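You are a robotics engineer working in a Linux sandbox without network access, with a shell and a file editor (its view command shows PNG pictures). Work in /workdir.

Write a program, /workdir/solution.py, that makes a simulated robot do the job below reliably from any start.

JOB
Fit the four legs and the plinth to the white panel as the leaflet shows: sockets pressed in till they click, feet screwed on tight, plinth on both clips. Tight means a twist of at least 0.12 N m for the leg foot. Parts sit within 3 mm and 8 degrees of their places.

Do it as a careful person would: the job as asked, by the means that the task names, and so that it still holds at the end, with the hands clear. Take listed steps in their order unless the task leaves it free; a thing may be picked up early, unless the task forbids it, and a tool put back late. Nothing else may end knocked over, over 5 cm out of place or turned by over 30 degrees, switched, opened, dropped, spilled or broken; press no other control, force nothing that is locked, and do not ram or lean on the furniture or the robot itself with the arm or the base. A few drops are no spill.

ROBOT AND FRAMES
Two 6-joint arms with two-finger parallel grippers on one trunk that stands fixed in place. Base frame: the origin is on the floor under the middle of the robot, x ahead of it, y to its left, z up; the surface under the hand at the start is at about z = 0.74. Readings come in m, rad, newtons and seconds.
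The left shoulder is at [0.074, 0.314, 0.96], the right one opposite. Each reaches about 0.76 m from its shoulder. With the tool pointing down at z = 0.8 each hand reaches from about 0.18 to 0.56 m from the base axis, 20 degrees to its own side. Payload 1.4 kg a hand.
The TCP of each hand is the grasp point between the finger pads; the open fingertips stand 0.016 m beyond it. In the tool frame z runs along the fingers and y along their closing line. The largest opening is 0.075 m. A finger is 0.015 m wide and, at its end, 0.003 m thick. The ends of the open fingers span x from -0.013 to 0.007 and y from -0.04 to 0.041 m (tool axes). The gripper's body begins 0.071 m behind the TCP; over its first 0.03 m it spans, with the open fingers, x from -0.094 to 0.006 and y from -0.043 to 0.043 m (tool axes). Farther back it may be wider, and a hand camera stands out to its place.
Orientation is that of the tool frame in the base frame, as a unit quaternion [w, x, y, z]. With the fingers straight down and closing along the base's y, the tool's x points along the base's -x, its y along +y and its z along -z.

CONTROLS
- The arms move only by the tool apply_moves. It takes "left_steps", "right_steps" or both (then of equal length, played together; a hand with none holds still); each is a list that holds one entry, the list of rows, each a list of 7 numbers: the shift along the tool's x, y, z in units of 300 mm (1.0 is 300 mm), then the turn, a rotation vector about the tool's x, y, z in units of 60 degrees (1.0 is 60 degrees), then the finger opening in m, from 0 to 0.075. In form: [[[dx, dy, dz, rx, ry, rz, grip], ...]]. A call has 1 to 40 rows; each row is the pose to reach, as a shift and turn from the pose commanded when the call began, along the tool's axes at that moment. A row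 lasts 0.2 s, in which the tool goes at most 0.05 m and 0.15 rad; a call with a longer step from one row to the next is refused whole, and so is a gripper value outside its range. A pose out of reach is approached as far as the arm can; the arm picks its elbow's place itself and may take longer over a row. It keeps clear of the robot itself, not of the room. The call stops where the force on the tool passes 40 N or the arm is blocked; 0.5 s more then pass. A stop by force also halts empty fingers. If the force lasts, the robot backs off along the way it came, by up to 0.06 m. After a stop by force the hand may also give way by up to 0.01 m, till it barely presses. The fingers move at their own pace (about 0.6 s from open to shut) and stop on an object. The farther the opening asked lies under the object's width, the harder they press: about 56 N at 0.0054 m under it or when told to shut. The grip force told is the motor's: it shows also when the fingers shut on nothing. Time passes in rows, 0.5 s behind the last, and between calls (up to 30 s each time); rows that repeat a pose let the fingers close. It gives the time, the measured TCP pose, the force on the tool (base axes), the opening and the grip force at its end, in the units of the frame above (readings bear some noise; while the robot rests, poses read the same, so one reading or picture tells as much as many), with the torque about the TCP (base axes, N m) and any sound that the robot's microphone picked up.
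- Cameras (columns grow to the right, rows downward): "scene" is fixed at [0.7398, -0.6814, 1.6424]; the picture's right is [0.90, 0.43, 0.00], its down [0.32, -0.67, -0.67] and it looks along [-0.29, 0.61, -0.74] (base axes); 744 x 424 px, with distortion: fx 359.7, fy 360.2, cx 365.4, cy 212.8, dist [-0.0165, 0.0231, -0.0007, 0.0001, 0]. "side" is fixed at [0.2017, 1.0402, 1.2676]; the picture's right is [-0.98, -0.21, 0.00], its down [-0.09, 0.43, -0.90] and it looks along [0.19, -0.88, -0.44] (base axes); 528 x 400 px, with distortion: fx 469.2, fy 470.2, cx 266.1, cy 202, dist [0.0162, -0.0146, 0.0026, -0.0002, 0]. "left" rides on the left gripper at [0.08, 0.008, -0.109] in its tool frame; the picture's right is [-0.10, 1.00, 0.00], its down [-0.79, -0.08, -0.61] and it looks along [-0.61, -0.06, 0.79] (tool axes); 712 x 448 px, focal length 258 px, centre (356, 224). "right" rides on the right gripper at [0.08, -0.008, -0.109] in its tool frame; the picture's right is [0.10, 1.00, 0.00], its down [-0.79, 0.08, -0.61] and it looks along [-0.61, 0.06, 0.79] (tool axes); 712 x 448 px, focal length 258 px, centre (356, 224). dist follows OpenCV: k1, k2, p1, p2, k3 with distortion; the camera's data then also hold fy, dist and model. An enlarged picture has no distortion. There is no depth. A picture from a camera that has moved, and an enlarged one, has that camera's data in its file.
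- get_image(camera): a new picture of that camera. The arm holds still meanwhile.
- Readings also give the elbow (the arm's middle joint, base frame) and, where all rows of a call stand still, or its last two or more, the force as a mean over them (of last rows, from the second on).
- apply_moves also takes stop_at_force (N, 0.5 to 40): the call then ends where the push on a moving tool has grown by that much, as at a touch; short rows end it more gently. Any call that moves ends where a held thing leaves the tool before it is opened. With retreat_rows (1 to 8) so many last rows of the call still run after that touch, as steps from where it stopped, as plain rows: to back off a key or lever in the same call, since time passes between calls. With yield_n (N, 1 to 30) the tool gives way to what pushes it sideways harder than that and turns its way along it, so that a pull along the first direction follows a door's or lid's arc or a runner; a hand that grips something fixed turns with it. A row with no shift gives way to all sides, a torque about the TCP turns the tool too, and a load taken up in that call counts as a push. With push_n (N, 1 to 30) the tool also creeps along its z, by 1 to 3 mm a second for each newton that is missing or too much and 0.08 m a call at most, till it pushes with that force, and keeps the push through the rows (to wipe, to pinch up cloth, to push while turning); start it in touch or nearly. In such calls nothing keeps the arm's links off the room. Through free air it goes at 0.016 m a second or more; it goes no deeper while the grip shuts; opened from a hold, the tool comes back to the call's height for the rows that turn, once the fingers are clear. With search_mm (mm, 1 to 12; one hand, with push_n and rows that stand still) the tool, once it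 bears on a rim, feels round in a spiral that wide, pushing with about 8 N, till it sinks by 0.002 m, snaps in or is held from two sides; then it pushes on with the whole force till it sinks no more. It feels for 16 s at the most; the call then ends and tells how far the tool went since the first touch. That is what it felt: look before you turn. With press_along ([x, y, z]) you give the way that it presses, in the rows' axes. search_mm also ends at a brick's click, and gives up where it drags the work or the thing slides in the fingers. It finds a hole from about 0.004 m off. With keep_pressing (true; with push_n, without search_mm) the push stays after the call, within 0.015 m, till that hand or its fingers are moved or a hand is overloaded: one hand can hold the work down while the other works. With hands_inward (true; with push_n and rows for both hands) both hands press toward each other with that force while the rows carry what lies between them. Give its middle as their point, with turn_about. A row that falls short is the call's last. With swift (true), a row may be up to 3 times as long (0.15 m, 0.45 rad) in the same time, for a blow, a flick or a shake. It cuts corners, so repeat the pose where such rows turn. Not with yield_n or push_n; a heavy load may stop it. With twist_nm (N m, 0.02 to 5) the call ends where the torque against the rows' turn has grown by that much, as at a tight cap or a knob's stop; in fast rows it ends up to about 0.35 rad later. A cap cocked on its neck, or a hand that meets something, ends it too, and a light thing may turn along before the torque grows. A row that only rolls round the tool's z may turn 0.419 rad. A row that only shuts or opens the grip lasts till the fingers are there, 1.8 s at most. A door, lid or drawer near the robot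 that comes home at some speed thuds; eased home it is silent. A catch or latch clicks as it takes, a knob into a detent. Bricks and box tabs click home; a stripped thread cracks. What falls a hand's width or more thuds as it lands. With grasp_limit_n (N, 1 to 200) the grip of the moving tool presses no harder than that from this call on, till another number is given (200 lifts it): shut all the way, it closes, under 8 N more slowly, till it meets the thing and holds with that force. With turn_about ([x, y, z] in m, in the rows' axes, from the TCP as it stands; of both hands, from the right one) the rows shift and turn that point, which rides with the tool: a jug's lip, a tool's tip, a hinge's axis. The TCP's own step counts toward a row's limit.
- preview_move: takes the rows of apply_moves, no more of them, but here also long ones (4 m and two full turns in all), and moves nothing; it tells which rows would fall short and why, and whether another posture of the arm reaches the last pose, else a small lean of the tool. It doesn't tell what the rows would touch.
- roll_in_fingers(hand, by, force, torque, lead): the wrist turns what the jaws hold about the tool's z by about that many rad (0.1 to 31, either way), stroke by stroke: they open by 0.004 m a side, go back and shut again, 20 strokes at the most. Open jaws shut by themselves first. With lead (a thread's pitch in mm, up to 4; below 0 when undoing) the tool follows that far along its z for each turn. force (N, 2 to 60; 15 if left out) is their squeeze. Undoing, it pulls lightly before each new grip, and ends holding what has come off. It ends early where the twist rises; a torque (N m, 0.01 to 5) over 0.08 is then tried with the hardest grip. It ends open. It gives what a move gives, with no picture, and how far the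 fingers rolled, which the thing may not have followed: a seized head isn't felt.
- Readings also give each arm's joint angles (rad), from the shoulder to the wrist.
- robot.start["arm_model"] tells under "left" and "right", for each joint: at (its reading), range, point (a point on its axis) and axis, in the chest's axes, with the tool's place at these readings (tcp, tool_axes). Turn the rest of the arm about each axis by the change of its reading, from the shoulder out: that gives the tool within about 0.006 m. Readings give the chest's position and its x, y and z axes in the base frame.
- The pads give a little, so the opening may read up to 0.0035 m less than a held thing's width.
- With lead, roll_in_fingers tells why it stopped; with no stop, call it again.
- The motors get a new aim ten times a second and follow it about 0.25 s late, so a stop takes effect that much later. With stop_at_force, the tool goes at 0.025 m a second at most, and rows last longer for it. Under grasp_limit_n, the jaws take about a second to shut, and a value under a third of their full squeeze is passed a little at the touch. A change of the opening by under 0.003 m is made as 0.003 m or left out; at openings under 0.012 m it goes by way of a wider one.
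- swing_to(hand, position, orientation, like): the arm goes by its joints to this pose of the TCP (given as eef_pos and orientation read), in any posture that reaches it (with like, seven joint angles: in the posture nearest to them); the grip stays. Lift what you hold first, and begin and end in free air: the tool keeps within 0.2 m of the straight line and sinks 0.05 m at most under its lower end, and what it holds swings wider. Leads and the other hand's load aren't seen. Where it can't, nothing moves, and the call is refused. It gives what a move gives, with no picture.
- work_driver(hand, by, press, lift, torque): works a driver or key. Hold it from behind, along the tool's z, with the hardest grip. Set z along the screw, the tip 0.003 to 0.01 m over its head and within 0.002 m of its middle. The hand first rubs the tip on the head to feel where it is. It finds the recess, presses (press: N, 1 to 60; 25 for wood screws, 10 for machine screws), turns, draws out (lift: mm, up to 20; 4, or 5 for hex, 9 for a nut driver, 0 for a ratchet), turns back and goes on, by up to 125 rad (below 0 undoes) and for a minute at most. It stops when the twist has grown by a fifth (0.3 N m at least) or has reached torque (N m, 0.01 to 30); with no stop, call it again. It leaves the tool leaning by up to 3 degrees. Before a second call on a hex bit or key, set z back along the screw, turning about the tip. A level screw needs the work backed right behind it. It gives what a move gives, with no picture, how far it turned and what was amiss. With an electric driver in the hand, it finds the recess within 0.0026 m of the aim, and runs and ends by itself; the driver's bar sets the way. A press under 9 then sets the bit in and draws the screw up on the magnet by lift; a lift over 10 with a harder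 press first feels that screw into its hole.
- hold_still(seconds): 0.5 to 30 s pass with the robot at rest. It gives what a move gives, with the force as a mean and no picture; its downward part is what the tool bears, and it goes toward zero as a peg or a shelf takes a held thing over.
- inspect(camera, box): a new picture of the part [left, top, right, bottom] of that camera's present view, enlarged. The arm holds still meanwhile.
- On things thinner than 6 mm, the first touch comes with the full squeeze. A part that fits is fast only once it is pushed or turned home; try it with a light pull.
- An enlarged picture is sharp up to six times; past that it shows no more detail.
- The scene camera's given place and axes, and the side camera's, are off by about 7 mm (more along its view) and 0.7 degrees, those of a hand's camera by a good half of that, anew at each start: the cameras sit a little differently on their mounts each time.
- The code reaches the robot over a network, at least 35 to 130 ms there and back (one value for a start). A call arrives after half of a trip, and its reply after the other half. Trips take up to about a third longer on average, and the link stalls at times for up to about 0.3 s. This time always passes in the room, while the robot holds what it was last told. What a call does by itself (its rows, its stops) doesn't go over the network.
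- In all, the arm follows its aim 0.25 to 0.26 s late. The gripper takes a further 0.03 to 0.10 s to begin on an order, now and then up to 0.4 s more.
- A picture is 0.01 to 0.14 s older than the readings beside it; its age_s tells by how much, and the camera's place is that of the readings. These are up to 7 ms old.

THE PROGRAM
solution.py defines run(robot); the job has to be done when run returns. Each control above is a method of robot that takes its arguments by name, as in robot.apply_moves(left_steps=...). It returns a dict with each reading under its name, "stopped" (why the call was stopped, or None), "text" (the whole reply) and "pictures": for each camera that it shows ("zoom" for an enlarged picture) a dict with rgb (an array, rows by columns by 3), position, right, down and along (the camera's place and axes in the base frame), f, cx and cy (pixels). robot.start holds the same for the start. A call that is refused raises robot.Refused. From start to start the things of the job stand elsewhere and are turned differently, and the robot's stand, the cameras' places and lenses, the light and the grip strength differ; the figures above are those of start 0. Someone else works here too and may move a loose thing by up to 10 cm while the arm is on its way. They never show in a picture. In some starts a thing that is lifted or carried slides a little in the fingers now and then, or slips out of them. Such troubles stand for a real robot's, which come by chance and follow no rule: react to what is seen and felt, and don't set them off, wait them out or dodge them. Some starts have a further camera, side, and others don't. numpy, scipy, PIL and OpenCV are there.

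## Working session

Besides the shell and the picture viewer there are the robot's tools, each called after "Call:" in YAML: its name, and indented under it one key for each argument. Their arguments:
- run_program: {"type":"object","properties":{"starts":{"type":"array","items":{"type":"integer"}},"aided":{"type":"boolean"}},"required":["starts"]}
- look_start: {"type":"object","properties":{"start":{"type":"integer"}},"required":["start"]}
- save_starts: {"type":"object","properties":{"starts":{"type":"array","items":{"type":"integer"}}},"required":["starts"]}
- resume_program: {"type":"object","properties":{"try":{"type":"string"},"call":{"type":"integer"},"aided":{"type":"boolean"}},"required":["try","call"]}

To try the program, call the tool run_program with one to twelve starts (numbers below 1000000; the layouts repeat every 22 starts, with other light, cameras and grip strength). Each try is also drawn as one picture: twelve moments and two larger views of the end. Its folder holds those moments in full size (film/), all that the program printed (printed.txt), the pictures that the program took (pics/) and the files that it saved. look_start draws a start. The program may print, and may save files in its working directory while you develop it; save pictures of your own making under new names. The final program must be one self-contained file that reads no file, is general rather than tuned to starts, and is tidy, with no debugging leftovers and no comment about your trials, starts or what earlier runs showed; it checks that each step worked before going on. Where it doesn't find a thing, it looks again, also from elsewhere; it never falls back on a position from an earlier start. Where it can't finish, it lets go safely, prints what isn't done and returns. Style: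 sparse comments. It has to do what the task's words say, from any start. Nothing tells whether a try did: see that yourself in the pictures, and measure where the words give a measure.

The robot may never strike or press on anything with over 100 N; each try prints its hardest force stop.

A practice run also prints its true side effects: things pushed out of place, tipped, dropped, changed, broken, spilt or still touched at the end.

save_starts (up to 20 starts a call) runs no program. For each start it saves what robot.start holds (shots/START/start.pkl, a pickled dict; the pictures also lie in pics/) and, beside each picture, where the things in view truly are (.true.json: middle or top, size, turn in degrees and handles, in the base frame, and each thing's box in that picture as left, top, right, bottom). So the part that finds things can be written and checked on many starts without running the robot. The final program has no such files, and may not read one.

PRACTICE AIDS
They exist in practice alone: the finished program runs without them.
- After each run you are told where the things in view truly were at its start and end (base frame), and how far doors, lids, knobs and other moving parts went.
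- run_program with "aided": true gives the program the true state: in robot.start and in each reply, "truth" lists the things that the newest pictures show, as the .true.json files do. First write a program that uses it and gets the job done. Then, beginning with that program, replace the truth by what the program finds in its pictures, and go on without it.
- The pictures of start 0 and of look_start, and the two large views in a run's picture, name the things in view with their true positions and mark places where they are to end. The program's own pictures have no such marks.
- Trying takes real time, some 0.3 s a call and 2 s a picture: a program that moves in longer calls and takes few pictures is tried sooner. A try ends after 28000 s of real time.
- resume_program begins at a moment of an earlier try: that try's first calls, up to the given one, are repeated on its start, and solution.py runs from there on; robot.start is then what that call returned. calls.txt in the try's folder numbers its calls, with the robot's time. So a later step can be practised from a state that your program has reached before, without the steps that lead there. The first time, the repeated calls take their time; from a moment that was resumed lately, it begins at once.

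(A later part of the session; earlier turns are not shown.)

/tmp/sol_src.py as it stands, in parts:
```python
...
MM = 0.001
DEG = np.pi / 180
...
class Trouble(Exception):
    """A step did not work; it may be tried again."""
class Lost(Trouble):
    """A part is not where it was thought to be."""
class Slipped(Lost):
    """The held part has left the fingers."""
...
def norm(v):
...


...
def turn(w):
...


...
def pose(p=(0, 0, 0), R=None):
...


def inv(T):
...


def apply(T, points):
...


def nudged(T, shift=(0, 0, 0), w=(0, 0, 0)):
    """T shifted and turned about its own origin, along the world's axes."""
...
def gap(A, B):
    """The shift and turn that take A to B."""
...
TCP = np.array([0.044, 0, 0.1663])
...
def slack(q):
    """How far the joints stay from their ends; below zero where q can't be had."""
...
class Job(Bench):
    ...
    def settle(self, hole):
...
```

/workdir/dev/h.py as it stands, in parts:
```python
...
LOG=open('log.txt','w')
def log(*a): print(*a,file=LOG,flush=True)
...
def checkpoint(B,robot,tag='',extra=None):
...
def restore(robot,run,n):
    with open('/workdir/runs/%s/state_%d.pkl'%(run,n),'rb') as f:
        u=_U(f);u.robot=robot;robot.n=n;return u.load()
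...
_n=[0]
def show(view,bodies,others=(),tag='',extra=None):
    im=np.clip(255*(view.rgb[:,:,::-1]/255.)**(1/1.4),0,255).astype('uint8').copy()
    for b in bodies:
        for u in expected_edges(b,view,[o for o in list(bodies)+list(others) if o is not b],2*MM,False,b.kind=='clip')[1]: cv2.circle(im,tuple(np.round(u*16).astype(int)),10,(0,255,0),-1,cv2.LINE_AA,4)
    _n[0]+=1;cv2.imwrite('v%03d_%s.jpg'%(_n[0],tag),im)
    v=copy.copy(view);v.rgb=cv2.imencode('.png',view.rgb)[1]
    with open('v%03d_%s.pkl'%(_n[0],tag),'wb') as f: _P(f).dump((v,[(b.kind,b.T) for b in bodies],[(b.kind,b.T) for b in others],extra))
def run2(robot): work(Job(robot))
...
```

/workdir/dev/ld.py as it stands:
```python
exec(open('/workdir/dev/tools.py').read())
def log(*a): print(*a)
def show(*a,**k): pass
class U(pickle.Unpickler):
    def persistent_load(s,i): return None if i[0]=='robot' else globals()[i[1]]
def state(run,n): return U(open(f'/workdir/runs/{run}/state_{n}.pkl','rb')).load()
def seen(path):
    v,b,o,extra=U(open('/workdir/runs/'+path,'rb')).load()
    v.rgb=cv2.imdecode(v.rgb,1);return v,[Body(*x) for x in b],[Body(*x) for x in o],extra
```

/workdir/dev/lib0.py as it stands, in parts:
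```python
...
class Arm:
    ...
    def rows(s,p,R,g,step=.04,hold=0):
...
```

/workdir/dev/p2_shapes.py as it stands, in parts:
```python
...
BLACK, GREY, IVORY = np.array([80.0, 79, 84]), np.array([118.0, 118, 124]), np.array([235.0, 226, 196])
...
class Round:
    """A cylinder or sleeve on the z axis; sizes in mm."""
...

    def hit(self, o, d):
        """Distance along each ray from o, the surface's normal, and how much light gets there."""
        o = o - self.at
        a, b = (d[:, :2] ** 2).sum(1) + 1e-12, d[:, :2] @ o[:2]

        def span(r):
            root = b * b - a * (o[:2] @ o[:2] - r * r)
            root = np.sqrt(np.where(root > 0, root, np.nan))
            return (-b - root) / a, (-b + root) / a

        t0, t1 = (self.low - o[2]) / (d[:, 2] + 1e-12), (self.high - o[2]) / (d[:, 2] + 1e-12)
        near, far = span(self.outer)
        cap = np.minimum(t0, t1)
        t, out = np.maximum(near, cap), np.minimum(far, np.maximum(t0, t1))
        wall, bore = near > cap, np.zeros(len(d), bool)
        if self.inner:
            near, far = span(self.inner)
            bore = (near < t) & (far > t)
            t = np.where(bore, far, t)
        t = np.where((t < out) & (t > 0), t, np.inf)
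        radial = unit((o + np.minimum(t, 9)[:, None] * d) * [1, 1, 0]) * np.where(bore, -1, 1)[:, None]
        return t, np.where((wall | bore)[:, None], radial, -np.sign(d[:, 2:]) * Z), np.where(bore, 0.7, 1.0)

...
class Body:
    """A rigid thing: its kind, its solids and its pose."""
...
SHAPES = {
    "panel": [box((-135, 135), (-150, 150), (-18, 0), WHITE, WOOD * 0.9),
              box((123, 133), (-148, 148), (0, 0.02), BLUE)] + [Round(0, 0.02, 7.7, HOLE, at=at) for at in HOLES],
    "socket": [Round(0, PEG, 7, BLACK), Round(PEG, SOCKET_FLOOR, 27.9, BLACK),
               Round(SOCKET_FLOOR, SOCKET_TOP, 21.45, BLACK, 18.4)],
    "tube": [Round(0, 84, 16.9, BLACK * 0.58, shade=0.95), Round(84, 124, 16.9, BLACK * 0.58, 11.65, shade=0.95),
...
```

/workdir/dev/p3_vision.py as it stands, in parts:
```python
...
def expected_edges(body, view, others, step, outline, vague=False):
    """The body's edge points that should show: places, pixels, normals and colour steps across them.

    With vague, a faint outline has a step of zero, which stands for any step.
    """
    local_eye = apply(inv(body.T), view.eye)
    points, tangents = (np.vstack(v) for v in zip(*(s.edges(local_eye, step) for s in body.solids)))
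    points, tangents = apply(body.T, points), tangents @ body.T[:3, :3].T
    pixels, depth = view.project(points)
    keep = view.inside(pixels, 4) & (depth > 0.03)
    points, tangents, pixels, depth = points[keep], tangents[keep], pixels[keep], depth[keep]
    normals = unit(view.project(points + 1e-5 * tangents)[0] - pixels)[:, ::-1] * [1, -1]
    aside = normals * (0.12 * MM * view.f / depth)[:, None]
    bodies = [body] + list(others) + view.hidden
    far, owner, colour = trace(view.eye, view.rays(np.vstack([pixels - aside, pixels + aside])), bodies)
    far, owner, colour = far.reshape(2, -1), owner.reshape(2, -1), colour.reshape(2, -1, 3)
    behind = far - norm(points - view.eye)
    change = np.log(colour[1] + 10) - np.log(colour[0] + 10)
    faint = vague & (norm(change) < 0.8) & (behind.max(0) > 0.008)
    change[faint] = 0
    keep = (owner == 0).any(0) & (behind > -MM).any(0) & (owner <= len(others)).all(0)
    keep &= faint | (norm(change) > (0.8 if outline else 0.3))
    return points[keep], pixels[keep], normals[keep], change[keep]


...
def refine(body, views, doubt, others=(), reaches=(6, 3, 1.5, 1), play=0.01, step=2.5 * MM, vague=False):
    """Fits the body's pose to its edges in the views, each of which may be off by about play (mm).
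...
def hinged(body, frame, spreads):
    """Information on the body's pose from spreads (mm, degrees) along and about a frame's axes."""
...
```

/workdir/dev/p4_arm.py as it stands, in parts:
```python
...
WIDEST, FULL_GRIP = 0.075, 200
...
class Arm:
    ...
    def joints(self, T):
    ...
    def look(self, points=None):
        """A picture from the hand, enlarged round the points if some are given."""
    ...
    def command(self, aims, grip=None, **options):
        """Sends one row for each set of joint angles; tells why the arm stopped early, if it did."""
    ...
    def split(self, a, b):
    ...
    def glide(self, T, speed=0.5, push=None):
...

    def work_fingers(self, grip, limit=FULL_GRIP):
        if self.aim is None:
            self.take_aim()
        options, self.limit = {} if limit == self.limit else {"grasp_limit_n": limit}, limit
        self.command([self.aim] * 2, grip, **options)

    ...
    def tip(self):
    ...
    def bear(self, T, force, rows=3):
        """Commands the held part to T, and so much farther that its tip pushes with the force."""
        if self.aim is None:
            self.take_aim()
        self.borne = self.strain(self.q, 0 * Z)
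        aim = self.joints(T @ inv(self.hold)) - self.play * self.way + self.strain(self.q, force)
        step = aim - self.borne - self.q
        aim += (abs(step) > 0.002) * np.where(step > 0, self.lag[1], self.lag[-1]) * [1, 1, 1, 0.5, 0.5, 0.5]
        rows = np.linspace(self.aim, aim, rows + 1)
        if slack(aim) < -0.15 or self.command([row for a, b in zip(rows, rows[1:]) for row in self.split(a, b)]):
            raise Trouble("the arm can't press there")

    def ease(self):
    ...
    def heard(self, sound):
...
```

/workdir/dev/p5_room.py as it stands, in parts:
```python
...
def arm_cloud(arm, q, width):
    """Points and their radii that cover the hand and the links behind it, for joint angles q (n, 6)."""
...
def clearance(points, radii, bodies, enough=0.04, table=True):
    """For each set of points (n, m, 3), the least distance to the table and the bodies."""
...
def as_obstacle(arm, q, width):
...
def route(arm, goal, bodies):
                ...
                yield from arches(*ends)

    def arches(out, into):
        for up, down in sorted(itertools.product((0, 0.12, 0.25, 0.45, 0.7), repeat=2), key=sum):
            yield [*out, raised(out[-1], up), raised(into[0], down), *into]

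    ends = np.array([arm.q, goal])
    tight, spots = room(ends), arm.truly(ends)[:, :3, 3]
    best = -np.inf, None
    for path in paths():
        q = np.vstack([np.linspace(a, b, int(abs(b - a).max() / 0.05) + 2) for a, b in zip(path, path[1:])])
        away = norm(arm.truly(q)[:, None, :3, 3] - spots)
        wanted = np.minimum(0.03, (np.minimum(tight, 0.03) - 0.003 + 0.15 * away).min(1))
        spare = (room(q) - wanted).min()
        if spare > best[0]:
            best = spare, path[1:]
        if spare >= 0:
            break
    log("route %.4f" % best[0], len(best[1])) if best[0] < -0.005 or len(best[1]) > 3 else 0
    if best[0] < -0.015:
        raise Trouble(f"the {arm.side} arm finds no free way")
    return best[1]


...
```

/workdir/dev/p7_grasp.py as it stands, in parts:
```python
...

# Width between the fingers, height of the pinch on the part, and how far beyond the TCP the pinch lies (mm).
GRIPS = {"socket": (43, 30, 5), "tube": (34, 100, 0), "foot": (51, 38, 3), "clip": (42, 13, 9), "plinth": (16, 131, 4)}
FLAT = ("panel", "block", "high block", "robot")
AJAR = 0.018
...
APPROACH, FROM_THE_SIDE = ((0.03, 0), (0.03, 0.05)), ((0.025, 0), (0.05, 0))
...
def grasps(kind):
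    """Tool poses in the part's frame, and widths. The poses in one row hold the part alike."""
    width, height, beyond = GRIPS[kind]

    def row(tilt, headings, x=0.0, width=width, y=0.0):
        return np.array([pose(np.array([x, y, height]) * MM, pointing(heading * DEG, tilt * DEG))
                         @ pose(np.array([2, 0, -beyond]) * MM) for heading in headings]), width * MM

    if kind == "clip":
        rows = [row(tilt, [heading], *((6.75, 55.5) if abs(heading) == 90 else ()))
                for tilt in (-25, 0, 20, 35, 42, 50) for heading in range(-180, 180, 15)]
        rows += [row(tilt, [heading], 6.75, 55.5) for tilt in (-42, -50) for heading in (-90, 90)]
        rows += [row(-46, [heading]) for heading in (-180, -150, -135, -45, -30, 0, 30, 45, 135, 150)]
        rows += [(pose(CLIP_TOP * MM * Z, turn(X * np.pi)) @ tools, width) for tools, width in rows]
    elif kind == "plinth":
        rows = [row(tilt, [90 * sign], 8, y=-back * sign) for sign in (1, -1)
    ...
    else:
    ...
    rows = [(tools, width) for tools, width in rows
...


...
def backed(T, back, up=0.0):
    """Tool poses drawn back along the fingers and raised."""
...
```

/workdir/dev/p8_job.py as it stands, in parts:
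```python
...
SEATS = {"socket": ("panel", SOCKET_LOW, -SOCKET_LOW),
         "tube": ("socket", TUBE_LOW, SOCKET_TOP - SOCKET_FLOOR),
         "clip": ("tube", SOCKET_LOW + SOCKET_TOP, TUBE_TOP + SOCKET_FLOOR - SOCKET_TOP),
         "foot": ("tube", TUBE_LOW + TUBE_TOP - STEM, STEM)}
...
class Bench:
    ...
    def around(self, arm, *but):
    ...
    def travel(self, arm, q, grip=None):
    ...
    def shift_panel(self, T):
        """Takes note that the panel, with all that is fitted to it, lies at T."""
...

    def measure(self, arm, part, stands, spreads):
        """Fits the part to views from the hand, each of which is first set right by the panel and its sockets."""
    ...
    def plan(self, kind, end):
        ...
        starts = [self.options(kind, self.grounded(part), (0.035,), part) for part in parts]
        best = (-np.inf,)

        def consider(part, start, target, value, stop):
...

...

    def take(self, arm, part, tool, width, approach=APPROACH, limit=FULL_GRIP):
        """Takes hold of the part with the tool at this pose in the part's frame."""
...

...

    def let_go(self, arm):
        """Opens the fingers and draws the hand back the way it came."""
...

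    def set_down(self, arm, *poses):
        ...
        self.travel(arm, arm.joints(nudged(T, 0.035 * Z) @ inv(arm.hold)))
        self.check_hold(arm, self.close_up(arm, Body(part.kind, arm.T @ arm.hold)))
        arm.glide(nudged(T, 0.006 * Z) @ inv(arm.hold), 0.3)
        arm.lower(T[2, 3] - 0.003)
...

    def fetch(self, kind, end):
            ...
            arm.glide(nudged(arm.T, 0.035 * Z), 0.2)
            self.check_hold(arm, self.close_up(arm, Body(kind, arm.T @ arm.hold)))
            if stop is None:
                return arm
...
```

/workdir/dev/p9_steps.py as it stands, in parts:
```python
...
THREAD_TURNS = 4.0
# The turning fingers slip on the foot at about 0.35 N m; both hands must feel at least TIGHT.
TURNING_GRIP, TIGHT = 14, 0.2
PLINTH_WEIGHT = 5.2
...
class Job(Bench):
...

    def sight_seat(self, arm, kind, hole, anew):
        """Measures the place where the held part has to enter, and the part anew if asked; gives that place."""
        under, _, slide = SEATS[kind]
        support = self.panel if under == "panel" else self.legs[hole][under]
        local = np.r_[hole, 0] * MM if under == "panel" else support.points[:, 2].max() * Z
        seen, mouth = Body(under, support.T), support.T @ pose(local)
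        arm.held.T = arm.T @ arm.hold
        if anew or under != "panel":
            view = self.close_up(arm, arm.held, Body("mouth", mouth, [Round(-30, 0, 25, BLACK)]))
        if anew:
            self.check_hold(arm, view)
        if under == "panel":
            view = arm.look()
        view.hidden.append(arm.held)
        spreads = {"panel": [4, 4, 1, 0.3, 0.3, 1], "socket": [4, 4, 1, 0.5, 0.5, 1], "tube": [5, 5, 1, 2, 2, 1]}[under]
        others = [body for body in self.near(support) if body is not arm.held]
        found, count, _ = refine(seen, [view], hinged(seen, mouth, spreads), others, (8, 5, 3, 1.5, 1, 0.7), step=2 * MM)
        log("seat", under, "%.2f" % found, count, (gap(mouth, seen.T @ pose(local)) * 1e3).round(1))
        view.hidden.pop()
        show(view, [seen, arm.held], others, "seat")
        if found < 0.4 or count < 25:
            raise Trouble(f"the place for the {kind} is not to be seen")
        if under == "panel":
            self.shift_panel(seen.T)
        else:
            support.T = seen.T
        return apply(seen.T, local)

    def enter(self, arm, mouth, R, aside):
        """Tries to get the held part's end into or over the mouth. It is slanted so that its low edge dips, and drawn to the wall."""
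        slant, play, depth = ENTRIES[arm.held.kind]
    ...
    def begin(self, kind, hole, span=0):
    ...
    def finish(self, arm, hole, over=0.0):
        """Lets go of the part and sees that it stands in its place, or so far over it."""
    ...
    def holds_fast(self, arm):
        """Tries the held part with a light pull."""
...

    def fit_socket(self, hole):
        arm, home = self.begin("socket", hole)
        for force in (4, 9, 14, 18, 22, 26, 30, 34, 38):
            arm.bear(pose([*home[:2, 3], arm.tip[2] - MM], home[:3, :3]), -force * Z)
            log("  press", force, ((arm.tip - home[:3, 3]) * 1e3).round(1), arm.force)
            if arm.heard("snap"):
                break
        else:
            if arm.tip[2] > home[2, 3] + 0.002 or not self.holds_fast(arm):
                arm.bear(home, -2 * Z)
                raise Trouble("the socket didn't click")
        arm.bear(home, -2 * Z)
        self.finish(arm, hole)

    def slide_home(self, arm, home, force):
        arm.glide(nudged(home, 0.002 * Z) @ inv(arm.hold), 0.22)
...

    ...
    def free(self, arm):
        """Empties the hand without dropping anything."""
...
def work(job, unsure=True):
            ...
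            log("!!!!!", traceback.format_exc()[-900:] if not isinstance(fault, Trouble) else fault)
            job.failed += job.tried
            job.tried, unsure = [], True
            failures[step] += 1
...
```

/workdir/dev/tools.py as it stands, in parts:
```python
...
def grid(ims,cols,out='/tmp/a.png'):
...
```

```bash
cd /workdir/dev && cp p8_job.py old/p8_c.py && cp p9_steps.py old/p9_c.py && python3 - <<'E'
def sub(p,a,b,n=1):
    s=open(p).read();assert s.count(a)>=1,(p,a);assert n==0 or s.count(a)==n,(p,a,s.count(a));open(p,'w').write(s.replace(a,b))
sub('p3_vision.py','''    keep &= faint | (norm(change) > (0.8 if outline else 0.3))
''','''    keep = np.flatnonzero(keep & (faint | (norm(change) > (0.8 if outline else 0.3))))
    cell = 0.5 * step * view.f / norm(body.middle - view.eye)
    keep = keep[np.unique(np.floor(pixels[keep] / cell) @ [1, 1e4], return_index=True)[1]]
''')
sub('p5_room.py','''        spare = (room(q) - wanted).min()
        if spare > best[0]:
            best = spare, path[1:]
        if spare >= 0:
            break
''','''        free = room(q)
        best = max(best, ((free - wanted).min(), path[1:], free.min()), key=lambda way: way[0])
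        if best[0] >= 0:
            break
''')
sub('p5_room.py','''    best = -np.inf, None
''','''    best = (-np.inf,)
''')
sub('p5_room.py','''log("route %.4f" % best[0], len(best[1]))''','''log("route %.4f %.4f" % (best[0], best[2]), len(best[1]))''')
sub('p5_room.py','''    if best[0] < -0.015:
''','''    if best[0] < -0.015 and best[2] < min(tight.min() - 0.002, 0.006):
''')
sub('p2_shapes.py','''    def hit(self, o, d):
        """Distance along''','''    def lifted(self, by):
        solid = copy.copy(self)
        solid.low, solid.high = self.low + by, self.high + by
        return solid

    def hit(self, o, d):
        """Distance along''')
# arm
sub('p4_arm.py','''        if slack(aim) < -0.15 or self.command([row for a, b in zip(rows, rows[1:]) for row in self.split(a, b)]):
            raise Trouble("the arm can't press there")
''','''        if slack(aim) < -0.15:
            raise Trouble("the arm can't press there")
        return self.command([row for a, b in zip(rows, rows[1:]) for row in self.split(a, b)])
''')
sub('p4_arm.py','''        """Commands the held part to T, and so much farther that its tip pushes with the force."""''','''        """Commands the held part to T, and so much farther that its tip pushes with the force; tells of a stop."""''')
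sub('p4_arm.py','''    def work_fingers(self''','''    def correct(self, T):
        """Takes out what friction has left of the way to T."""
        step = self.joints(T) - self.links
        way = np.sign(step)
        fresh = self.links + step - self.play * way + self.borne + np.where(way > 0, self.lag[1], self.lag[-1])
        aim = np.where(abs(step) < 0.002, self.aim, np.where(way == self.way, self.aim + step, fresh))
        self.command(np.linspace(self.aim, aim, 3)[1:])

    def work_fingers(self''')
# job
s=open('p8_job.py').read()
a=s.index('    def take(self');b=s.index('    def let_go(')
new='''    def opening(self, arm, part, T, width, approach):
        """The widest opening for the way to this grasp that leaves the fingers enough room."""
        q = arm.joints(np.array([backed(T, *way) for way in ((0, 0), *approach)]))
        openings = np.minimum(width + AJAR + np.array([0.014, 0.007, 0]), WIDEST)
        room = np.array([clearance(*arm_cloud(arm, q, opening), self.around(arm, part), 0.011).min() for opening in openings])
        return openings[(room > room[-1] - 0.5 * MM).argmax()]

    def take(self, arm, part, tool, width, approach=APPROACH, limit=FULL_GRIP):
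        """Takes hold of the part with the tool at this pose in the part's frame."""
        T = part.T @ tool
        self.tried = [(arm, T)]
        self.travel(arm, arm.joints(backed(T, *approach[1])), self.opening(arm, part, T, width, approach))
        (self.sight_leg if part.fitted and part.kind in ("tube", "foot") else self.relook)(arm, part)
        T, arm.span, arm.way_out = part.T @ tool, width, approach
        arm.glide(backed(T, *approach[0]), 0.5)
        for _ in range(2):
            if abs(gap(arm.T, T)[:3] @ T[:3, 1]) > 0.003:
                log("  correct", (gap(backed(T, *approach[0]), arm.T) * 1e3).round(1))
                arm.correct(backed(T, *approach[0]))
        arm.glide(T, 0.25)
        miss = gap(T, arm.T)
        log("grasp miss", (miss * 1e3).round(1), "open %.3f" % arm.width)
        if norm(miss[:3]) > 0.013:
            raise Trouble(f"the fingers don't get round the {part.kind}")
        arm.work_fingers(0.0, limit)
        log("  width", arm.width, width)
        if not -0.005 < arm.width - width < 0.003:
            raise Lost(f"the fingers missed the {part.kind}")
        arm.held, arm.hold = part, inv(tool)

    def check_hold(self, arm, *ahead):
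        """Measures how the part lies in the fingers; gives the picture, which also shows the bodies ahead."""
        part, hand = arm.held, arm.T
        if arm.width < arm.span - 0.012:
            arm.held = None
            raise Slipped(f"the {part.kind} slipped out of the fingers")
        part.T = held = hand @ arm.hold
        down = hand[2, 1] * hand[:3, 1] - Z
        slides = [nudged(held, drop * down) for drop in np.arange(0, GRIPS[part.kind][3] + 1, 8) * MM]
        view = self.close_up(arm, part, Body(part.kind, slides[-1]), *ahead)

        def fit(T, spreads, reaches):
            part.T = T
            found, count, _ = refine(part, [view], hinged(part, hand, spreads), self.near(part), reaches,
                                     step=1.5 * MM, vague=True)
            return found * count, found, part.T

        fits = [(25, 0, held), fit(held, [2, 1, 2, 0.7, 0.7, 2], (4, 2, 1, 0.6, 0.5))]
        if fits[1][1] < 0.85:
            fits += [fit(fit(T, [6, 2, 6, 2, 10, 3], (8, 5, 3))[2], [3, 1, 3, 1.5, 4, 2], (2, 1, 0.6, 0.5)) for T in slides]
        odds = [1 + min(norm(gap(held, T) * np.repeat([25, 3], 3)), 0.5) for _, _, T in fits]
        part.T = fits[np.argmax([fit[0] for fit in fits] / np.array(odds))][2]
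        log("hold", " ".join("%.2f/%d" % (f[1], f[0]) for f in fits[1:]), (gap(held, part.T) * 1e3).round(1))
        arm.hold = inv(hand) @ part.T
        show(view, [part], self.near(part), "hold", (hand, held))
        return view

'''
s=s[:a]+new+s[b:]
s=s.replace('''        self.check_hold(arm, self.close_up(arm, Body(part.kind, arm.T @ arm.hold)))
''','''        self.check_hold(arm)
''').replace('''            self.check_hold(arm, self.close_up(arm, Body(kind, arm.T @ arm.hold)))
''','''            self.check_hold(arm)
''')
s=s.replace('''    def measure(self, arm, part''','''    def sight_leg(self, arm, part):
        """Finds how the leg that the part belongs to leans in its socket, if the hand's camera shows it."""
        leg = next(leg for leg in self.legs.values() if part in leg.values())
        tube, parts, other = leg["tube"], [leg[kind] for kind in ("tube", "foot") if kind in leg], self.other(arm)
        seen = Body("leg", tube.T, [solid.lifted(one.T[2, 3] - tube.T[2, 3]) for one in parts for solid in one.solids])
        view = self.close_up(arm, seen)
        others = [body for body in self.near(tube) if body not in parts] + as_obstacle(other, other.q, other.width)
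        found, count, _ = refine(seen, [view], hinged(seen, seen.T, [2.5, 2.5, 1.5, 2.5, 2.5, 0.1]), others,
                                 (12, 8, 5, 3, 1.5, 1), vague=True)
        log("sight leg %.2f" % found, count, (gap(tube.T, seen.T) * 1e3).round(1))
        show(view, [Body("leg", seen.T, seen.solids)], others, "leg")
        if found > 0.35 and count > 25:
            for one in parts[::-1]:
                one.T = seen.T @ pose((one.T[2, 3] - tube.T[2, 3]) * Z, inv(tube.T)[:3, :3] @ one.T[:3, :3])

    def measure(self, arm, part''')
open('p8_job.py','w').write(s)
sub('p7_grasp.py','''# Width between the fingers, height of the pinch on the part, and how far beyond the TCP the pinch lies (mm).
GRIPS = {"socket": (43, 30, 5), "tube": (34, 100, 0), "foot": (51, 38, 3), "clip": (42, 13, 9), "plinth": (16, 131, 4)}''','''# Width between the fingers, height of the pinch on the part, how far beyond the TCP the pinch lies,
# and how far the part can slide without falling (mm).
GRIPS = {"socket": (43, 30, 5, 16), "tube": (34, 100, 0, 32), "foot": (51, 38, 3, 16), "clip": (42, 13, 9, 8),
         "plinth": (16, 131, 4, 16)}''')
sub('p7_grasp.py','width, height, beyond = GRIPS[kind]','width, height, beyond, _ = GRIPS[kind]')
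s=open('p9_steps.py').read()
a=s.index('    def sight_seat(');b=s.index('    def enter(')
new='''    def sight_seat(self, arm, kind, hole, anew):
        """Measures the place where the held part has to enter, and the part anew if asked; gives that place."""
        under = SEATS[kind][0]
        support = self.panel if under == "panel" else self.legs[hole][under]
        local = np.r_[hole, 0] * MM if under == "panel" else support.points[:, 2].max() * Z
        mouth = Body("mouth", support.T @ pose(local), [Round(-30, 0, 25, BLACK)])
        view = self.check_hold(arm, mouth) if anew else None
        arm.held.T = arm.T @ arm.hold
        for body in {"panel": [support], "socket": [support, self.panel], "tube": [support]}[under]:
            view = arm.look() if body is self.panel else view or self.close_up(arm, arm.held, mouth)
            view.hidden.append(arm.held)
            seen, others = Body(body.kind, body.T), [other for other in self.near(body) if other is not arm.held]
            spreads = {"panel": [4, 4, 1, 0.3, 0.3, 1], "socket": [4, 4, 1, 0.5, 0.5, 1], "tube": [5, 5, 1, 2, 2, 1]}
            found, count, _ = refine(seen, [view], hinged(seen, mouth.T, spreads[body.kind]), others,
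                                     (8, 5, 3, 1.5, 1, 0.7), step=2 * MM)
            log("seat", body.kind, "%.2f" % found, count, (gap(mouth.T, seen.T @ inv(body.T) @ mouth.T) * 1e3).round(1))
            view.hidden.pop()
            show(view, [seen, arm.held], others, "seat")
            if found > 0.4 and count > 25:
                place = apply(seen.T @ inv(body.T), mouth.T[:3, 3])
                if body is self.panel:
                    self.shift_panel(seen.T)
                else:
                    body.T = seen.T
                return place
        if not anew or under == "socket":
            return mouth.T[:3, 3]
        raise Trouble(f"the place for the {kind} is not to be seen")

'''
s=s[:a]+new+s[b:]
a=s.index('    def fit_socket(');b=s.index('    def slide_home(')
new='''    def fit_socket(self, hole):
        again = "socket" in self.legs[hole]
        arm, home = self.begin("socket", hole)
        for force in (4, 9, 14, 18, 21, 24, 26, 28, 30, 33, 36):
            stopped = arm.bear(pose([*home[:2, 3], arm.tip[2] - MM], home[:3, :3]), -force * Z)
            log("  press", force, ((arm.tip - home[:3, 3]) * 1e3).round(1), arm.force)
            if stopped or arm.heard("snap"):
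                break
        if not arm.heard("snap") and not (again and self.holds_fast(arm)):
            raise Trouble("the socket didn't click")
        arm.bear(home, -2 * Z)
        self.finish(arm, hole)

'''
s=s[:a]+new+s[b:]
s=s.replace('''# The turning fingers slip on the foot at about 0.35 N m; both hands must feel at least TIGHT.
TURNING_GRIP, TIGHT = 14, 0.2''','''# With this grip the turning fingers slip on the foot before its thread is at risk; both hands must feel TIGHT.
TURNING_GRIP, TIGHT = 12, 0.2''')
s=s.replace('''            job.failed += job.tried
''','''            snapshot(job)
            job.failed += job.tried
''')
open('p9_steps.py','w').write(s)
open('h.py','a').write('''def snapshot(job):
    r=job.arms[0].robot;_n[0]+=1;ims=[]
    for cam in ('scene','left','right'):
        ims.append(cv2.resize(np.asarray(r.get_image(camera=cam)['pictures'][cam]['rgb'])[:,:,::-1],(712,424)))
    cv2.imwrite('v%03d_fault.jpg'%_n[0],np.hstack(ims));checkpoint(job,r,'fault')
''')
sub('h.py',"    v=copy.copy(view);v.rgb=","    LOG.write('  [v%03d]\\n'%_n[0]);v=copy.copy(view);v.rgb=")
sub('h.py',"[(b.kind,b.T) for b in bodies],[(b.kind,b.T) for b in others]","[(b.kind,b.T,None if b.solids is SHAPES.get(b.kind) else b.solids) for b in bodies],[(b.kind,b.T,None if b.solids is SHAPES.get(b.kind) else b.solids) for b in others]")
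E
cat > t_hold.py <<'E'
exec(open('ld.py').read())
ims=[]
class A: pass
class Fake(Bench):
    def __init__(s): pass
    def close_up(s,*a): return s.v
    def near(s,p): return s.o
for f in sorted(glob.glob('/workdir/runs/%s/v*_hold.pkl'%sys.argv[1])):
    F=Fake();F.v,b,F.o,(hand,prior)=seen(f[len('/workdir/runs/'):])
    arm=A();arm.held=part=Body(b[0].kind,prior);arm.T=hand;arm.hold=inv(hand)@prior;arm.width=arm.span=0.04
    out=[];log=lambda *a: out.append(' '.join(map(str,a)))
    F.check_hold(arm)
    d=gap(b[0].T,part.T)
    if norm(d[:3])>0.002 or norm(d[3:])>3*DEG:
        print(f[-16:-9],part.kind,out[0])
        im=np.clip(255*(F.v.rgb[:,:,::-1]/255.)**(1/1.4),0,255).astype('uint8').copy()
        for bb,col in ((b[0],(0,0,255)),(part,(0,255,0))):
          for u in expected_edges(bb,F.v,F.o,2*MM,False,True)[1]: cv2.circle(im,tuple(np.round(u*16).astype(int)),14,col,-1,cv2.LINE_AA,4)
        cv2.putText(im,f[-16:-9],(5,20),0,0.7,(0,255,255),2);ims.append(cv2.resize(im,(460,290)))
grid(ims,4)
E
python3 build.py h.py && python3 t_hold.py '045_start[258]'
```

```text
2387 lines
t2/v002 socket hold 0.32/26 0.57/89 0.63/107 0.42/51 [-1.5 -4.  -3.4 -9.9 29.5 -8.4]
t5/v086 foot hold 0.38/19 0.52/44 0.55/48 0.36/21 [ 8.8 -1.8 -9.2  3.8 43.5 -1.5]
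t5/v087 foot hold 0.44/32 0.47/35 0.45/30 0.31/18 [ -1.2  -0.9  -0.8  21.3 -36.7  -0.4]
t8/v049 tube hold 0.59/67 0.64/73 0.66/103 0.67/107 0.87/181 0.60/85 [ -2.6  -0.2 -21.9   7.1  25.1  -0.3]
t8/v050 tube hold 0.55/69 0.57/73 0.56/75 0.71/131 0.82/179 0.82/178 [  0.3  -0.5 -23.5   4.2   4.6   0. ]
t8/v053 tube hold 0.59/64 0.59/83 0.63/88 0.66/114 0.85/192 0.54/83 [ -2.    1.6 -21.7  20.2  26.8   0.9]
t8/v056 tube hold 0.65/84 0.77/99 0.71/121 0.81/161 0.63/97 0.64/99 [ -2.3   4.2 -14.   19.2   5.8  -3.7]
t8/v077 clip hold 0.50/43 0.60/63 0.44/32 [  1.5   1.4  -0.4  29.4 -14.3 -21.7]
t8/v090 foot hold 0.38/22 0.39/25 0.70/70 0.22/7 [ -3.7   3.1  -5.4 136.2  19.2 -56.9]
t8/v096 foot hold 0.40/20 0.50/32 0.49/31 0.34/13 [-5.6 -1.6 -1.  15.5 22.6 -5.6]
```

View /tmp/a.png

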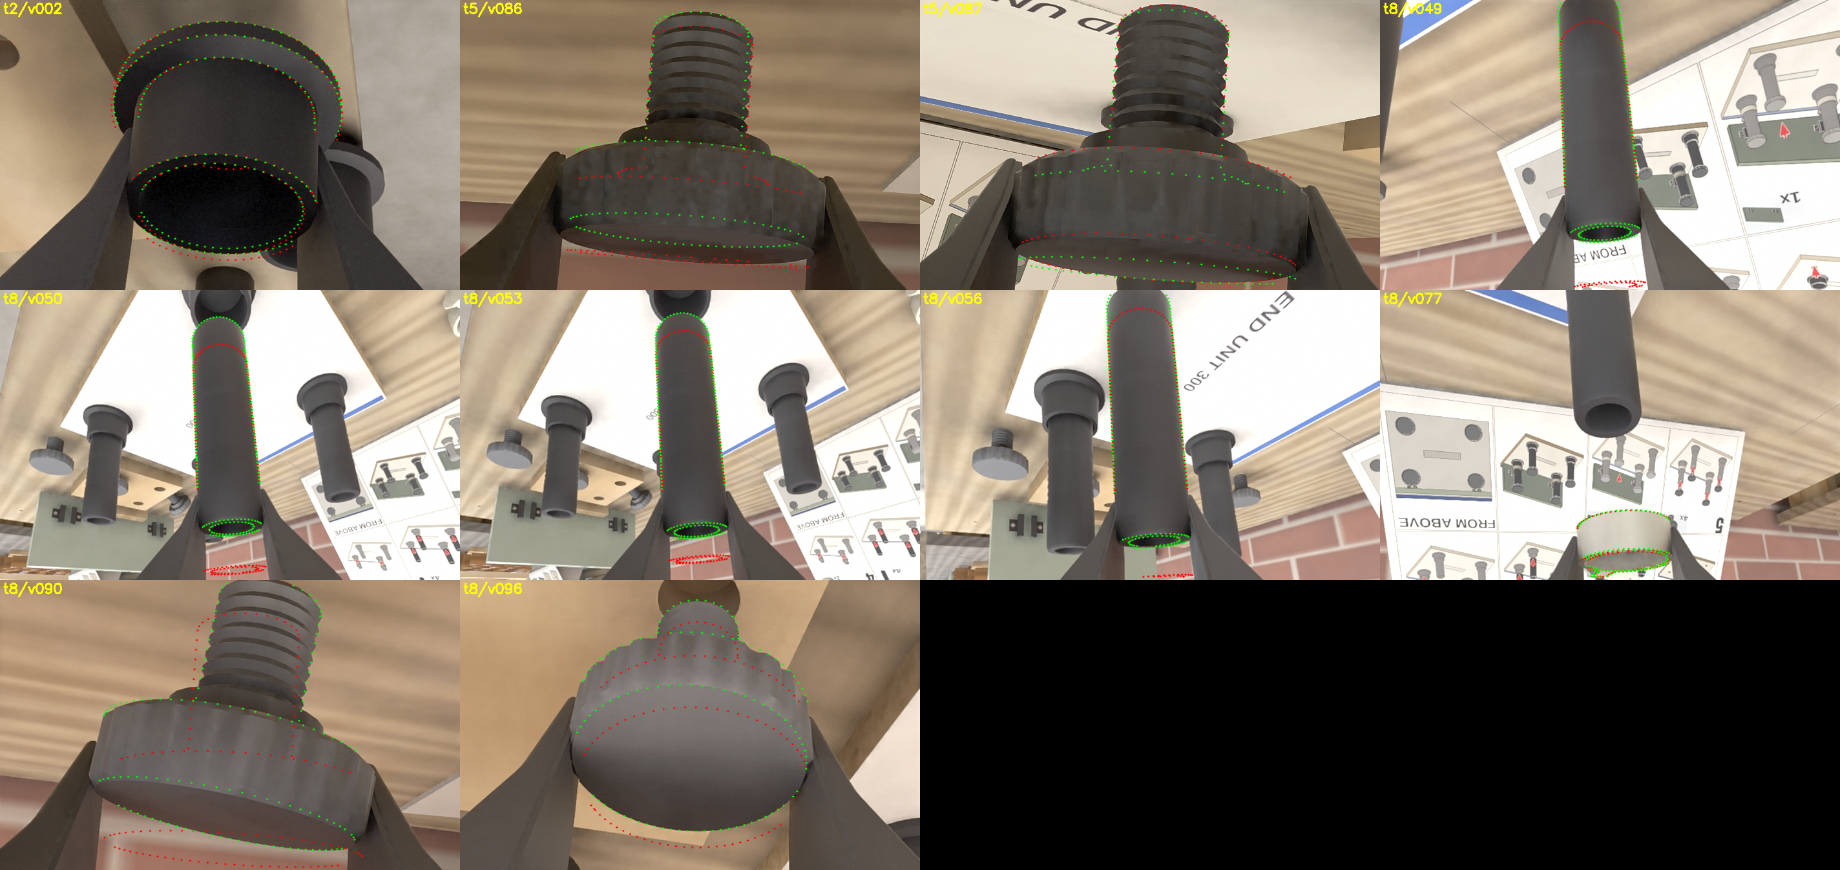

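```bash
cd /workdir/dev && python3 - <<'E'
def sub(p,a,b,n=1):
    s=open(p).read();assert s.count(a)==n,(p,a,s.count(a));open(p,'w').write(s.replace(a,b))
sub('p8_job.py','''            fits += [fit(fit(T, [6, 2, 6, 2, 10, 3], (8, 5, 3))[2], [3, 1, 3, 1.5, 4, 2], (2, 1, 0.6, 0.5)) for T in slides]
''','''            starts = [hand @ pose(R=turn(Y * tilt * DEG)) @ inv(hand) @ T for T in slides for tilt in (0, -12, 12)]
            fits += [fit(fit(T, [6, 2, 6, 2, 10, 3], (8, 5, 3))[2], [3, 1, 3, 1.5, 4, 2], (2, 1, 0.6, 0.5)) for T in starts]
''')
sub('p8_job.py','''" ".join("%.2f/%d" % (f[1], f[0]) for f in fits[1:])''','''"%.2f/%d %.2f/%d" % (fits[1][1], fits[1][0], *max(f[:2] for f in fits)[::-1])''')
E
python3 t_hold.py '045_start[258]'; cp /tmp/a.png /tmp/b.png
cat > t_leg.py <<'E'
exec(open('ld.py').read())
ims=[]
for run,n,hole,st in (('2',96,(65,100),870),('2',98,(65,100),931),('2',101,(-95,-100),1019),('5',114,(-95,100),1172),('8',114,(65,100),None),('8',118,(-95,-100),None),('8',122,(-95,100),None)):
    v,b,o,_=seen('045_start%s/v%03d_relook.pkl'%(run,n))
    sts=sorted(int(f.split('_')[-1][:-4]) for f in glob.glob('/workdir/runs/045_start%s/state_*'%run))
    B=state('045_start'+run,sts[-3])[0];B.settle(hole)
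    leg=B.legs[hole];tube=leg['tube'];parts=[tube,leg['foot']]
    for sp in (0,1):
      s=Body("leg", tube.T, [solid.lifted(one.T[2, 3] - tube.T[2, 3]) for one in parts for solid in one.solids])
      w=copy.copy(v);w.hidden=v.hidden[:2];others=[x for x in B.near(tube) if x not in parts]+v.hidden[2:]
      found,count,_=refine(s,[w],hinged(s,s.T,[2.5,2.5,1.5,2.5,2.5,0.1]),others,(12,8,5,3,1.5,1),vague=True) if sp else refine(s,[w],hinged(s,s.T,[2.5,2.5,1.5,2.5,2.5,0.1]),[x for x in others if x not in v.hidden],(12,8,5,3,1.5,1),vague=True)
      print(run,n,sp,'%.2f'%found,count,(gap(tube.T,s.T)*1e3).round(1))
    im=np.clip(255*(v.rgb[:,:,::-1]/255.)**(1/1.4),0,255).astype('uint8').copy()
    for u in expected_edges(s,w,others,2*MM,False,True)[1]: cv2.circle(im,tuple(np.round(u*16).astype(int)),20,(0,255,0),-1,cv2.LINE_AA,4)
    ims.append(cv2.resize(im,(460,290)))
grid(ims,4)
a=cv2.imread('/tmp/a.png');b=cv2.imread('/tmp/b.png');cv2.imwrite('/tmp/a.png',np.vstack([b,a]))
E
python3 t_leg.py
```

```text
t2/v002 socket hold 0.32/26 0.64/111 [-1.5 -4.  -3.4 -9.8 29.6 -4.5]
t5/v086 foot hold 0.38/19 0.55/48 [ 8.8 -1.8 -9.2  3.8 43.5 -1.5]
t5/v087 foot hold 0.44/32 0.52/42 [ -1.3  -0.9  -0.8  23.2 -33.5  -3.2]
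t8/v049 tube hold 0.59/67 0.86/182 [ -2.6  -0.2 -21.9   7.1  25.1   8. ]
t8/v050 tube hold 0.55/69 0.83/180 [  0.3  -0.4 -23.5   3.5   3.9  -2.3]
t8/v053 tube hold 0.59/64 0.85/192 [ -2.    1.6 -21.7  20.2  26.8   0.9]
t8/v056 tube hold 0.65/84 0.83/168 [ -2.3   4.2 -14.   18.9   5.6  -1.3]
t8/v077 clip hold 0.50/43 0.60/63 [  1.5   1.4  -0.4  29.4 -14.3 -21.7]
t8/v090 foot hold 0.38/22 0.70/70 [ -3.7   3.1  -5.4 136.2  19.2 -56.9]
t8/v096 foot hold 0.40/20 0.52/34 [ -5.5  -1.6  -1.1  13.9  22.3 -14.9]
2 96 0 0.64 97 [  1.8   2.5   1.7  -2.5 -40.3   0. ]
2 96 1 0.72 110 [  1.3   1.9   1.7  -2.2 -38.3   0. ]
2 98 0 0.48 50 [ -0.3   0.8   2.  -10.8 -29.1  -0. ]
2 98 1 0.65 65 [  0.7  -0.2   2.  -13.2 -42.9   0.1]
2 101 0 0.65 91 [ -5.   -0.5   0.4 -10.1   4.   -0. ]
2 101 1 0.65 91 [ -5.   -0.5   0.4 -10.1   4.   -0. ]
5 114 0 0.43 56 [ 0.6  1.  -1.3 11.5 10.6  0.1]
5 114 1 0.63 81 [ 0.  -1.6 -0.6 -2.3 11.7 -0. ]
8 114 0 0.35 50 [ 6.3 -1.3  0.8 37.6 30.3 -0.1]
8 114 1 0.26 37 [-1.2  0.2  0.7 34.  -7.4 -0.1]
8 118 0 0.38 24 [ 0.7 -1.   1.8  9.4 -7.6 -0. ]
8 118 1 0.25 16 [ 0.5 -1.3  1.7  6.2 -7.1  0. ]
8 122 0 0.15 23 [ 0.5 -0.5 -0.9 36.2 45.9  0.2]
8 122 1 0.19 27 [ 0.9 -1.5 -0.7 42.1 42.7  0.1]
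```

View /tmp/a.png

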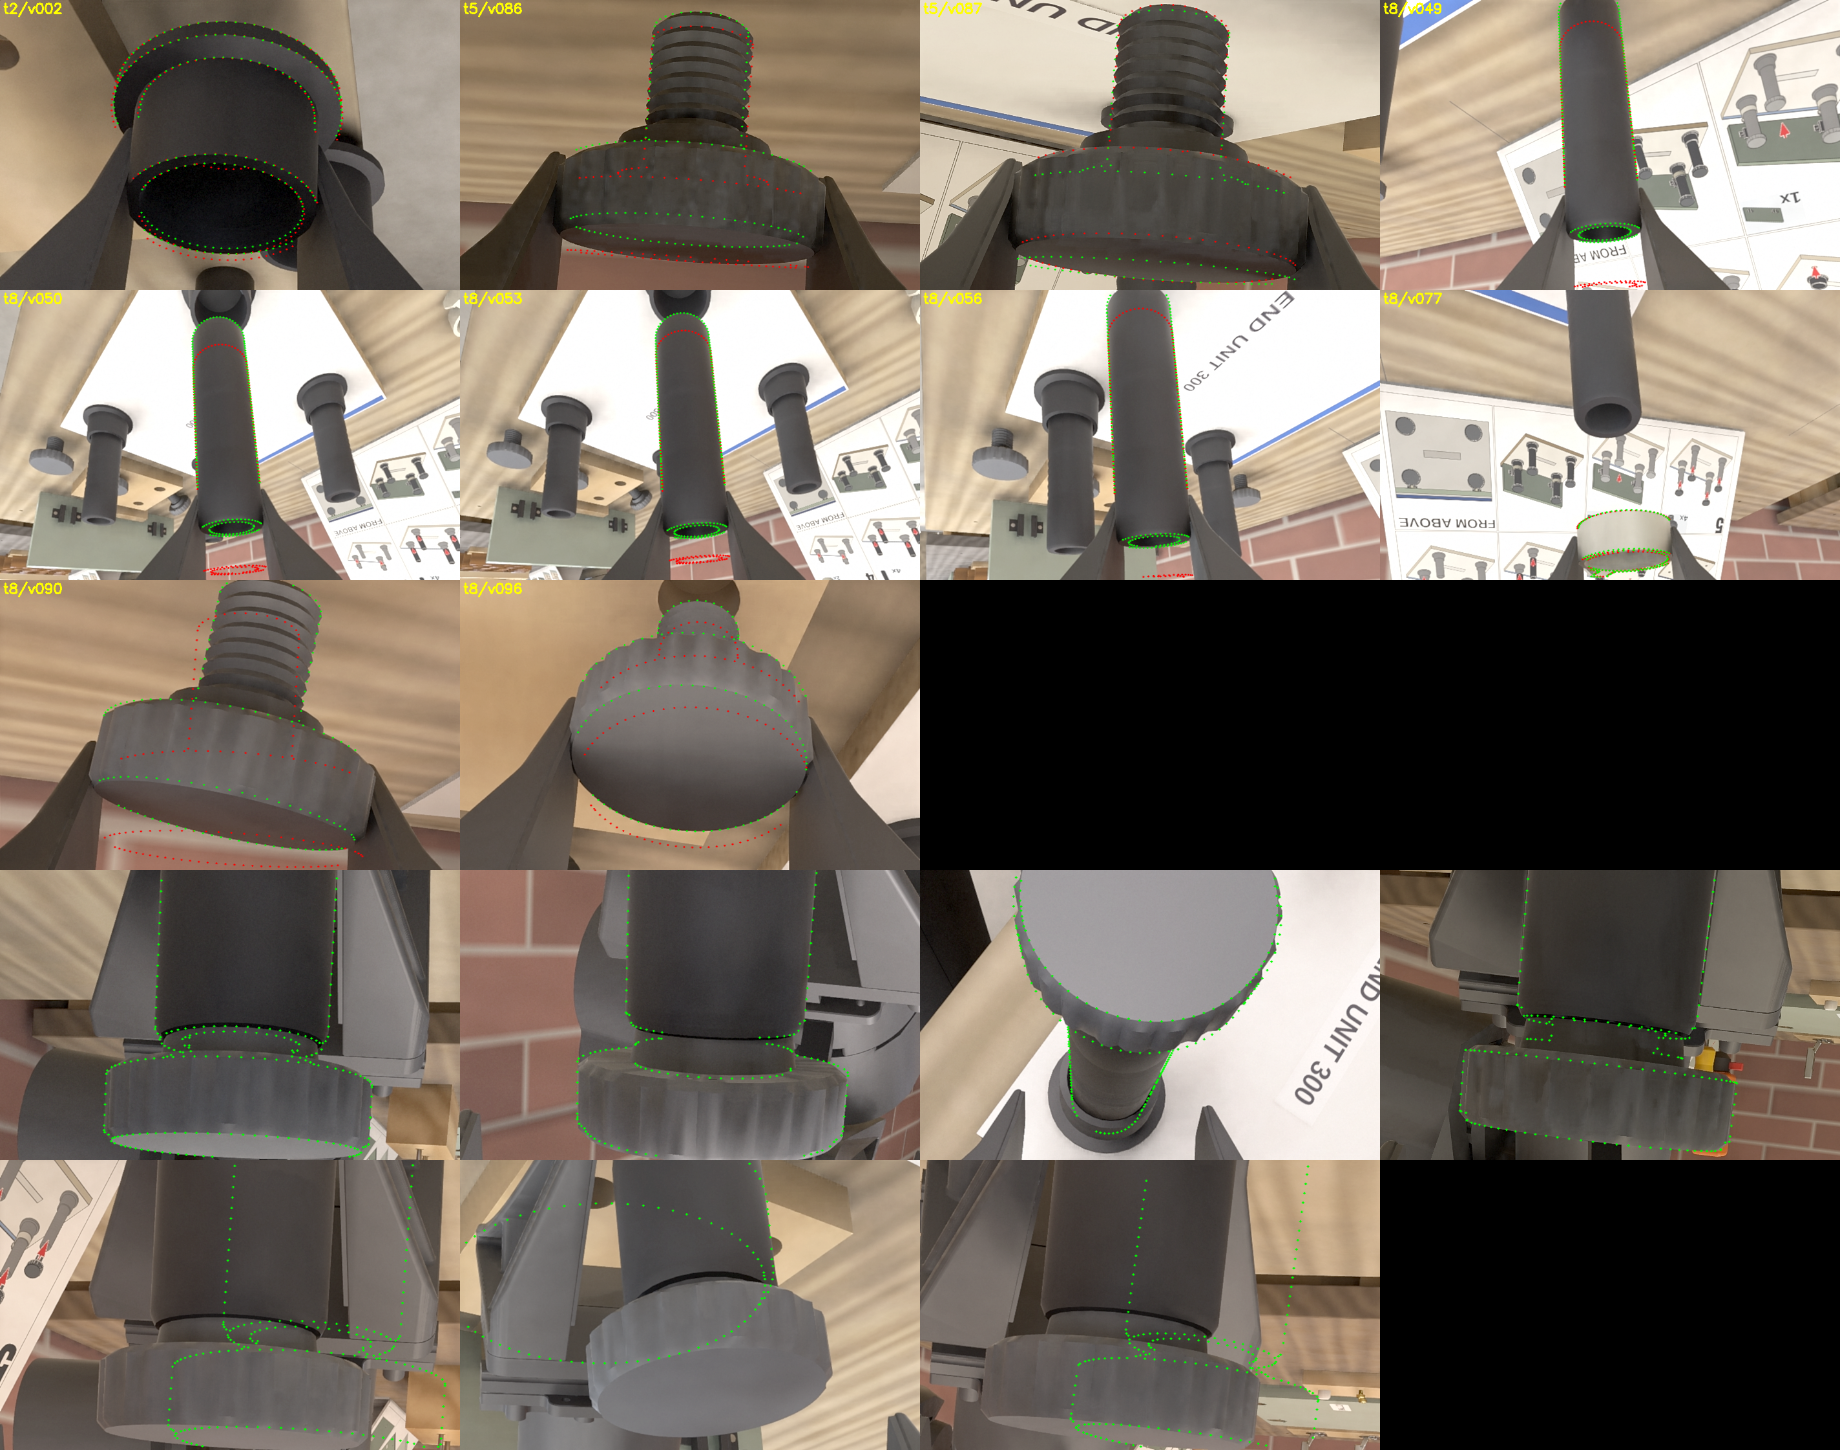

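```bash
cd /workdir/dev && python3 - <<'E'
def sub(p,a,b,n=1):
    s=open(p).read();assert s.count(a)==n,(p,a,s.count(a));open(p,'w').write(s.replace(a,b))
s=open('p8_job.py').read()
a=s.index('        def fit(T, spreads, reaches):');b=s.index('        arm.hold = inv(hand) @ part.T')
s=s[:a]+'''        def fit(T, *stages):
            part.T = T
            for spreads, reaches in stages:
                found, count, _ = refine(part, [view], hinged(part, hand, spreads), self.near(part), reaches,
                                         step=1.5 * MM, vague=True)
            odds = 1 + min(norm(gap(held, part.T) * np.repeat([25, 3], 3)), 0.5)
            return found * count / odds, found, part.T

        rough, fine = ([6, 2, 6, 2, 10, 3], (8, 5, 3)), ([3, 1, 3, 1.5, 4, 2], (2, 1, 0.6, 0.5))
        fits, rng = [(20, 0, held), fit(held, ([2, 1, 2, 0.7, 0.7, 2], (4, 2, 1, 0.6, 0.5)))], np.random.default_rng(0)
        if fits[1][1] < 0.85:
            fits += [fit(T, rough, fine) for T in slides]
            for x, z, tilt in rng.normal(size=(14, 3)) * [3 * MM, 3 * MM, 7 * DEG]:
                best = max(fits, key=lambda one: one[0])[2]
                fits.append(fit(hand @ pose([x, 0, z], turn(Y * tilt)) @ inv(hand) @ best, rough, fine))
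        _, found, part.T = max(fits, key=lambda one: one[0])
        log("hold", "%.2f/%d %.2f/%d" % (fits[1][1], fits[1][0], found, max(f[0] for f in fits)), (gap(held, part.T) * 1e3).round(1))
'''+s[b:]
open('p8_job.py','w').write(s)
sub('p8_job.py','''        tube, parts, other = leg["tube"], [leg[kind] for kind in ("tube", "foot") if kind in leg], self.other(arm)
''','''        tube, parts = leg["tube"], [leg[kind] for kind in ("tube", "foot") if kind in leg]
''')
sub('p8_job.py',''' if body not in parts] + as_obstacle(other, other.q, other.width)''',''' if body not in parts]''')
sub('p8_job.py','if found > 0.35 and count > 25:','if found > 0.45 and count > 25:')
E
time python3 t_hold.py '045_start[258]'
```

```text
t2/v002 socket hold 0.32/25 0.63/93 [-1.5 -4.  -3.4 -9.1 30.9 -8.5]
t5/v086 foot hold 0.38/19 0.83/95 [ 0.9 -0.3 -4.7 -2.   4.1  0.5]
t8/v049 tube hold 0.59/63 0.87/120 [ -2.6  -0.2 -21.9   7.1  25.1  -0.3]
t8/v050 tube hold 0.55/66 0.82/119 [  0.3  -0.5 -23.5   4.2   4.6   0. ]
t8/v053 tube hold 0.59/60 0.85/128 [ -2.    1.6 -21.7  20.2  26.8   0.9]
t8/v056 tube hold 0.65/75 0.82/120 [ -2.4   4.2 -14.1  20.8   6.9  -4.9]
t8/v077 clip hold 0.50/41 0.60/55 [  1.5   1.4  -0.4  29.4 -14.3 -21.7]
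t8/v084 foot hold 0.16/3 0.72/49 [  5.2   2.7   3.3  14.3 -16.    1.5]
t8/v090 foot hold 0.38/19 0.70/48 [ -3.7   3.1  -5.4 135.   18.4 -53.1]
t8/v096 foot hold 0.40/18 0.50/27 [-5.6 -1.6 -1.  15.5 22.6 -5.6]
t8/v102 foot hold 0.14/4 0.41/24 [ -6.6   1.5  -9.5  35.5 231.5   3.8]
real	0m56.567s
user	0m55.969s
sys	0m0.138s
```

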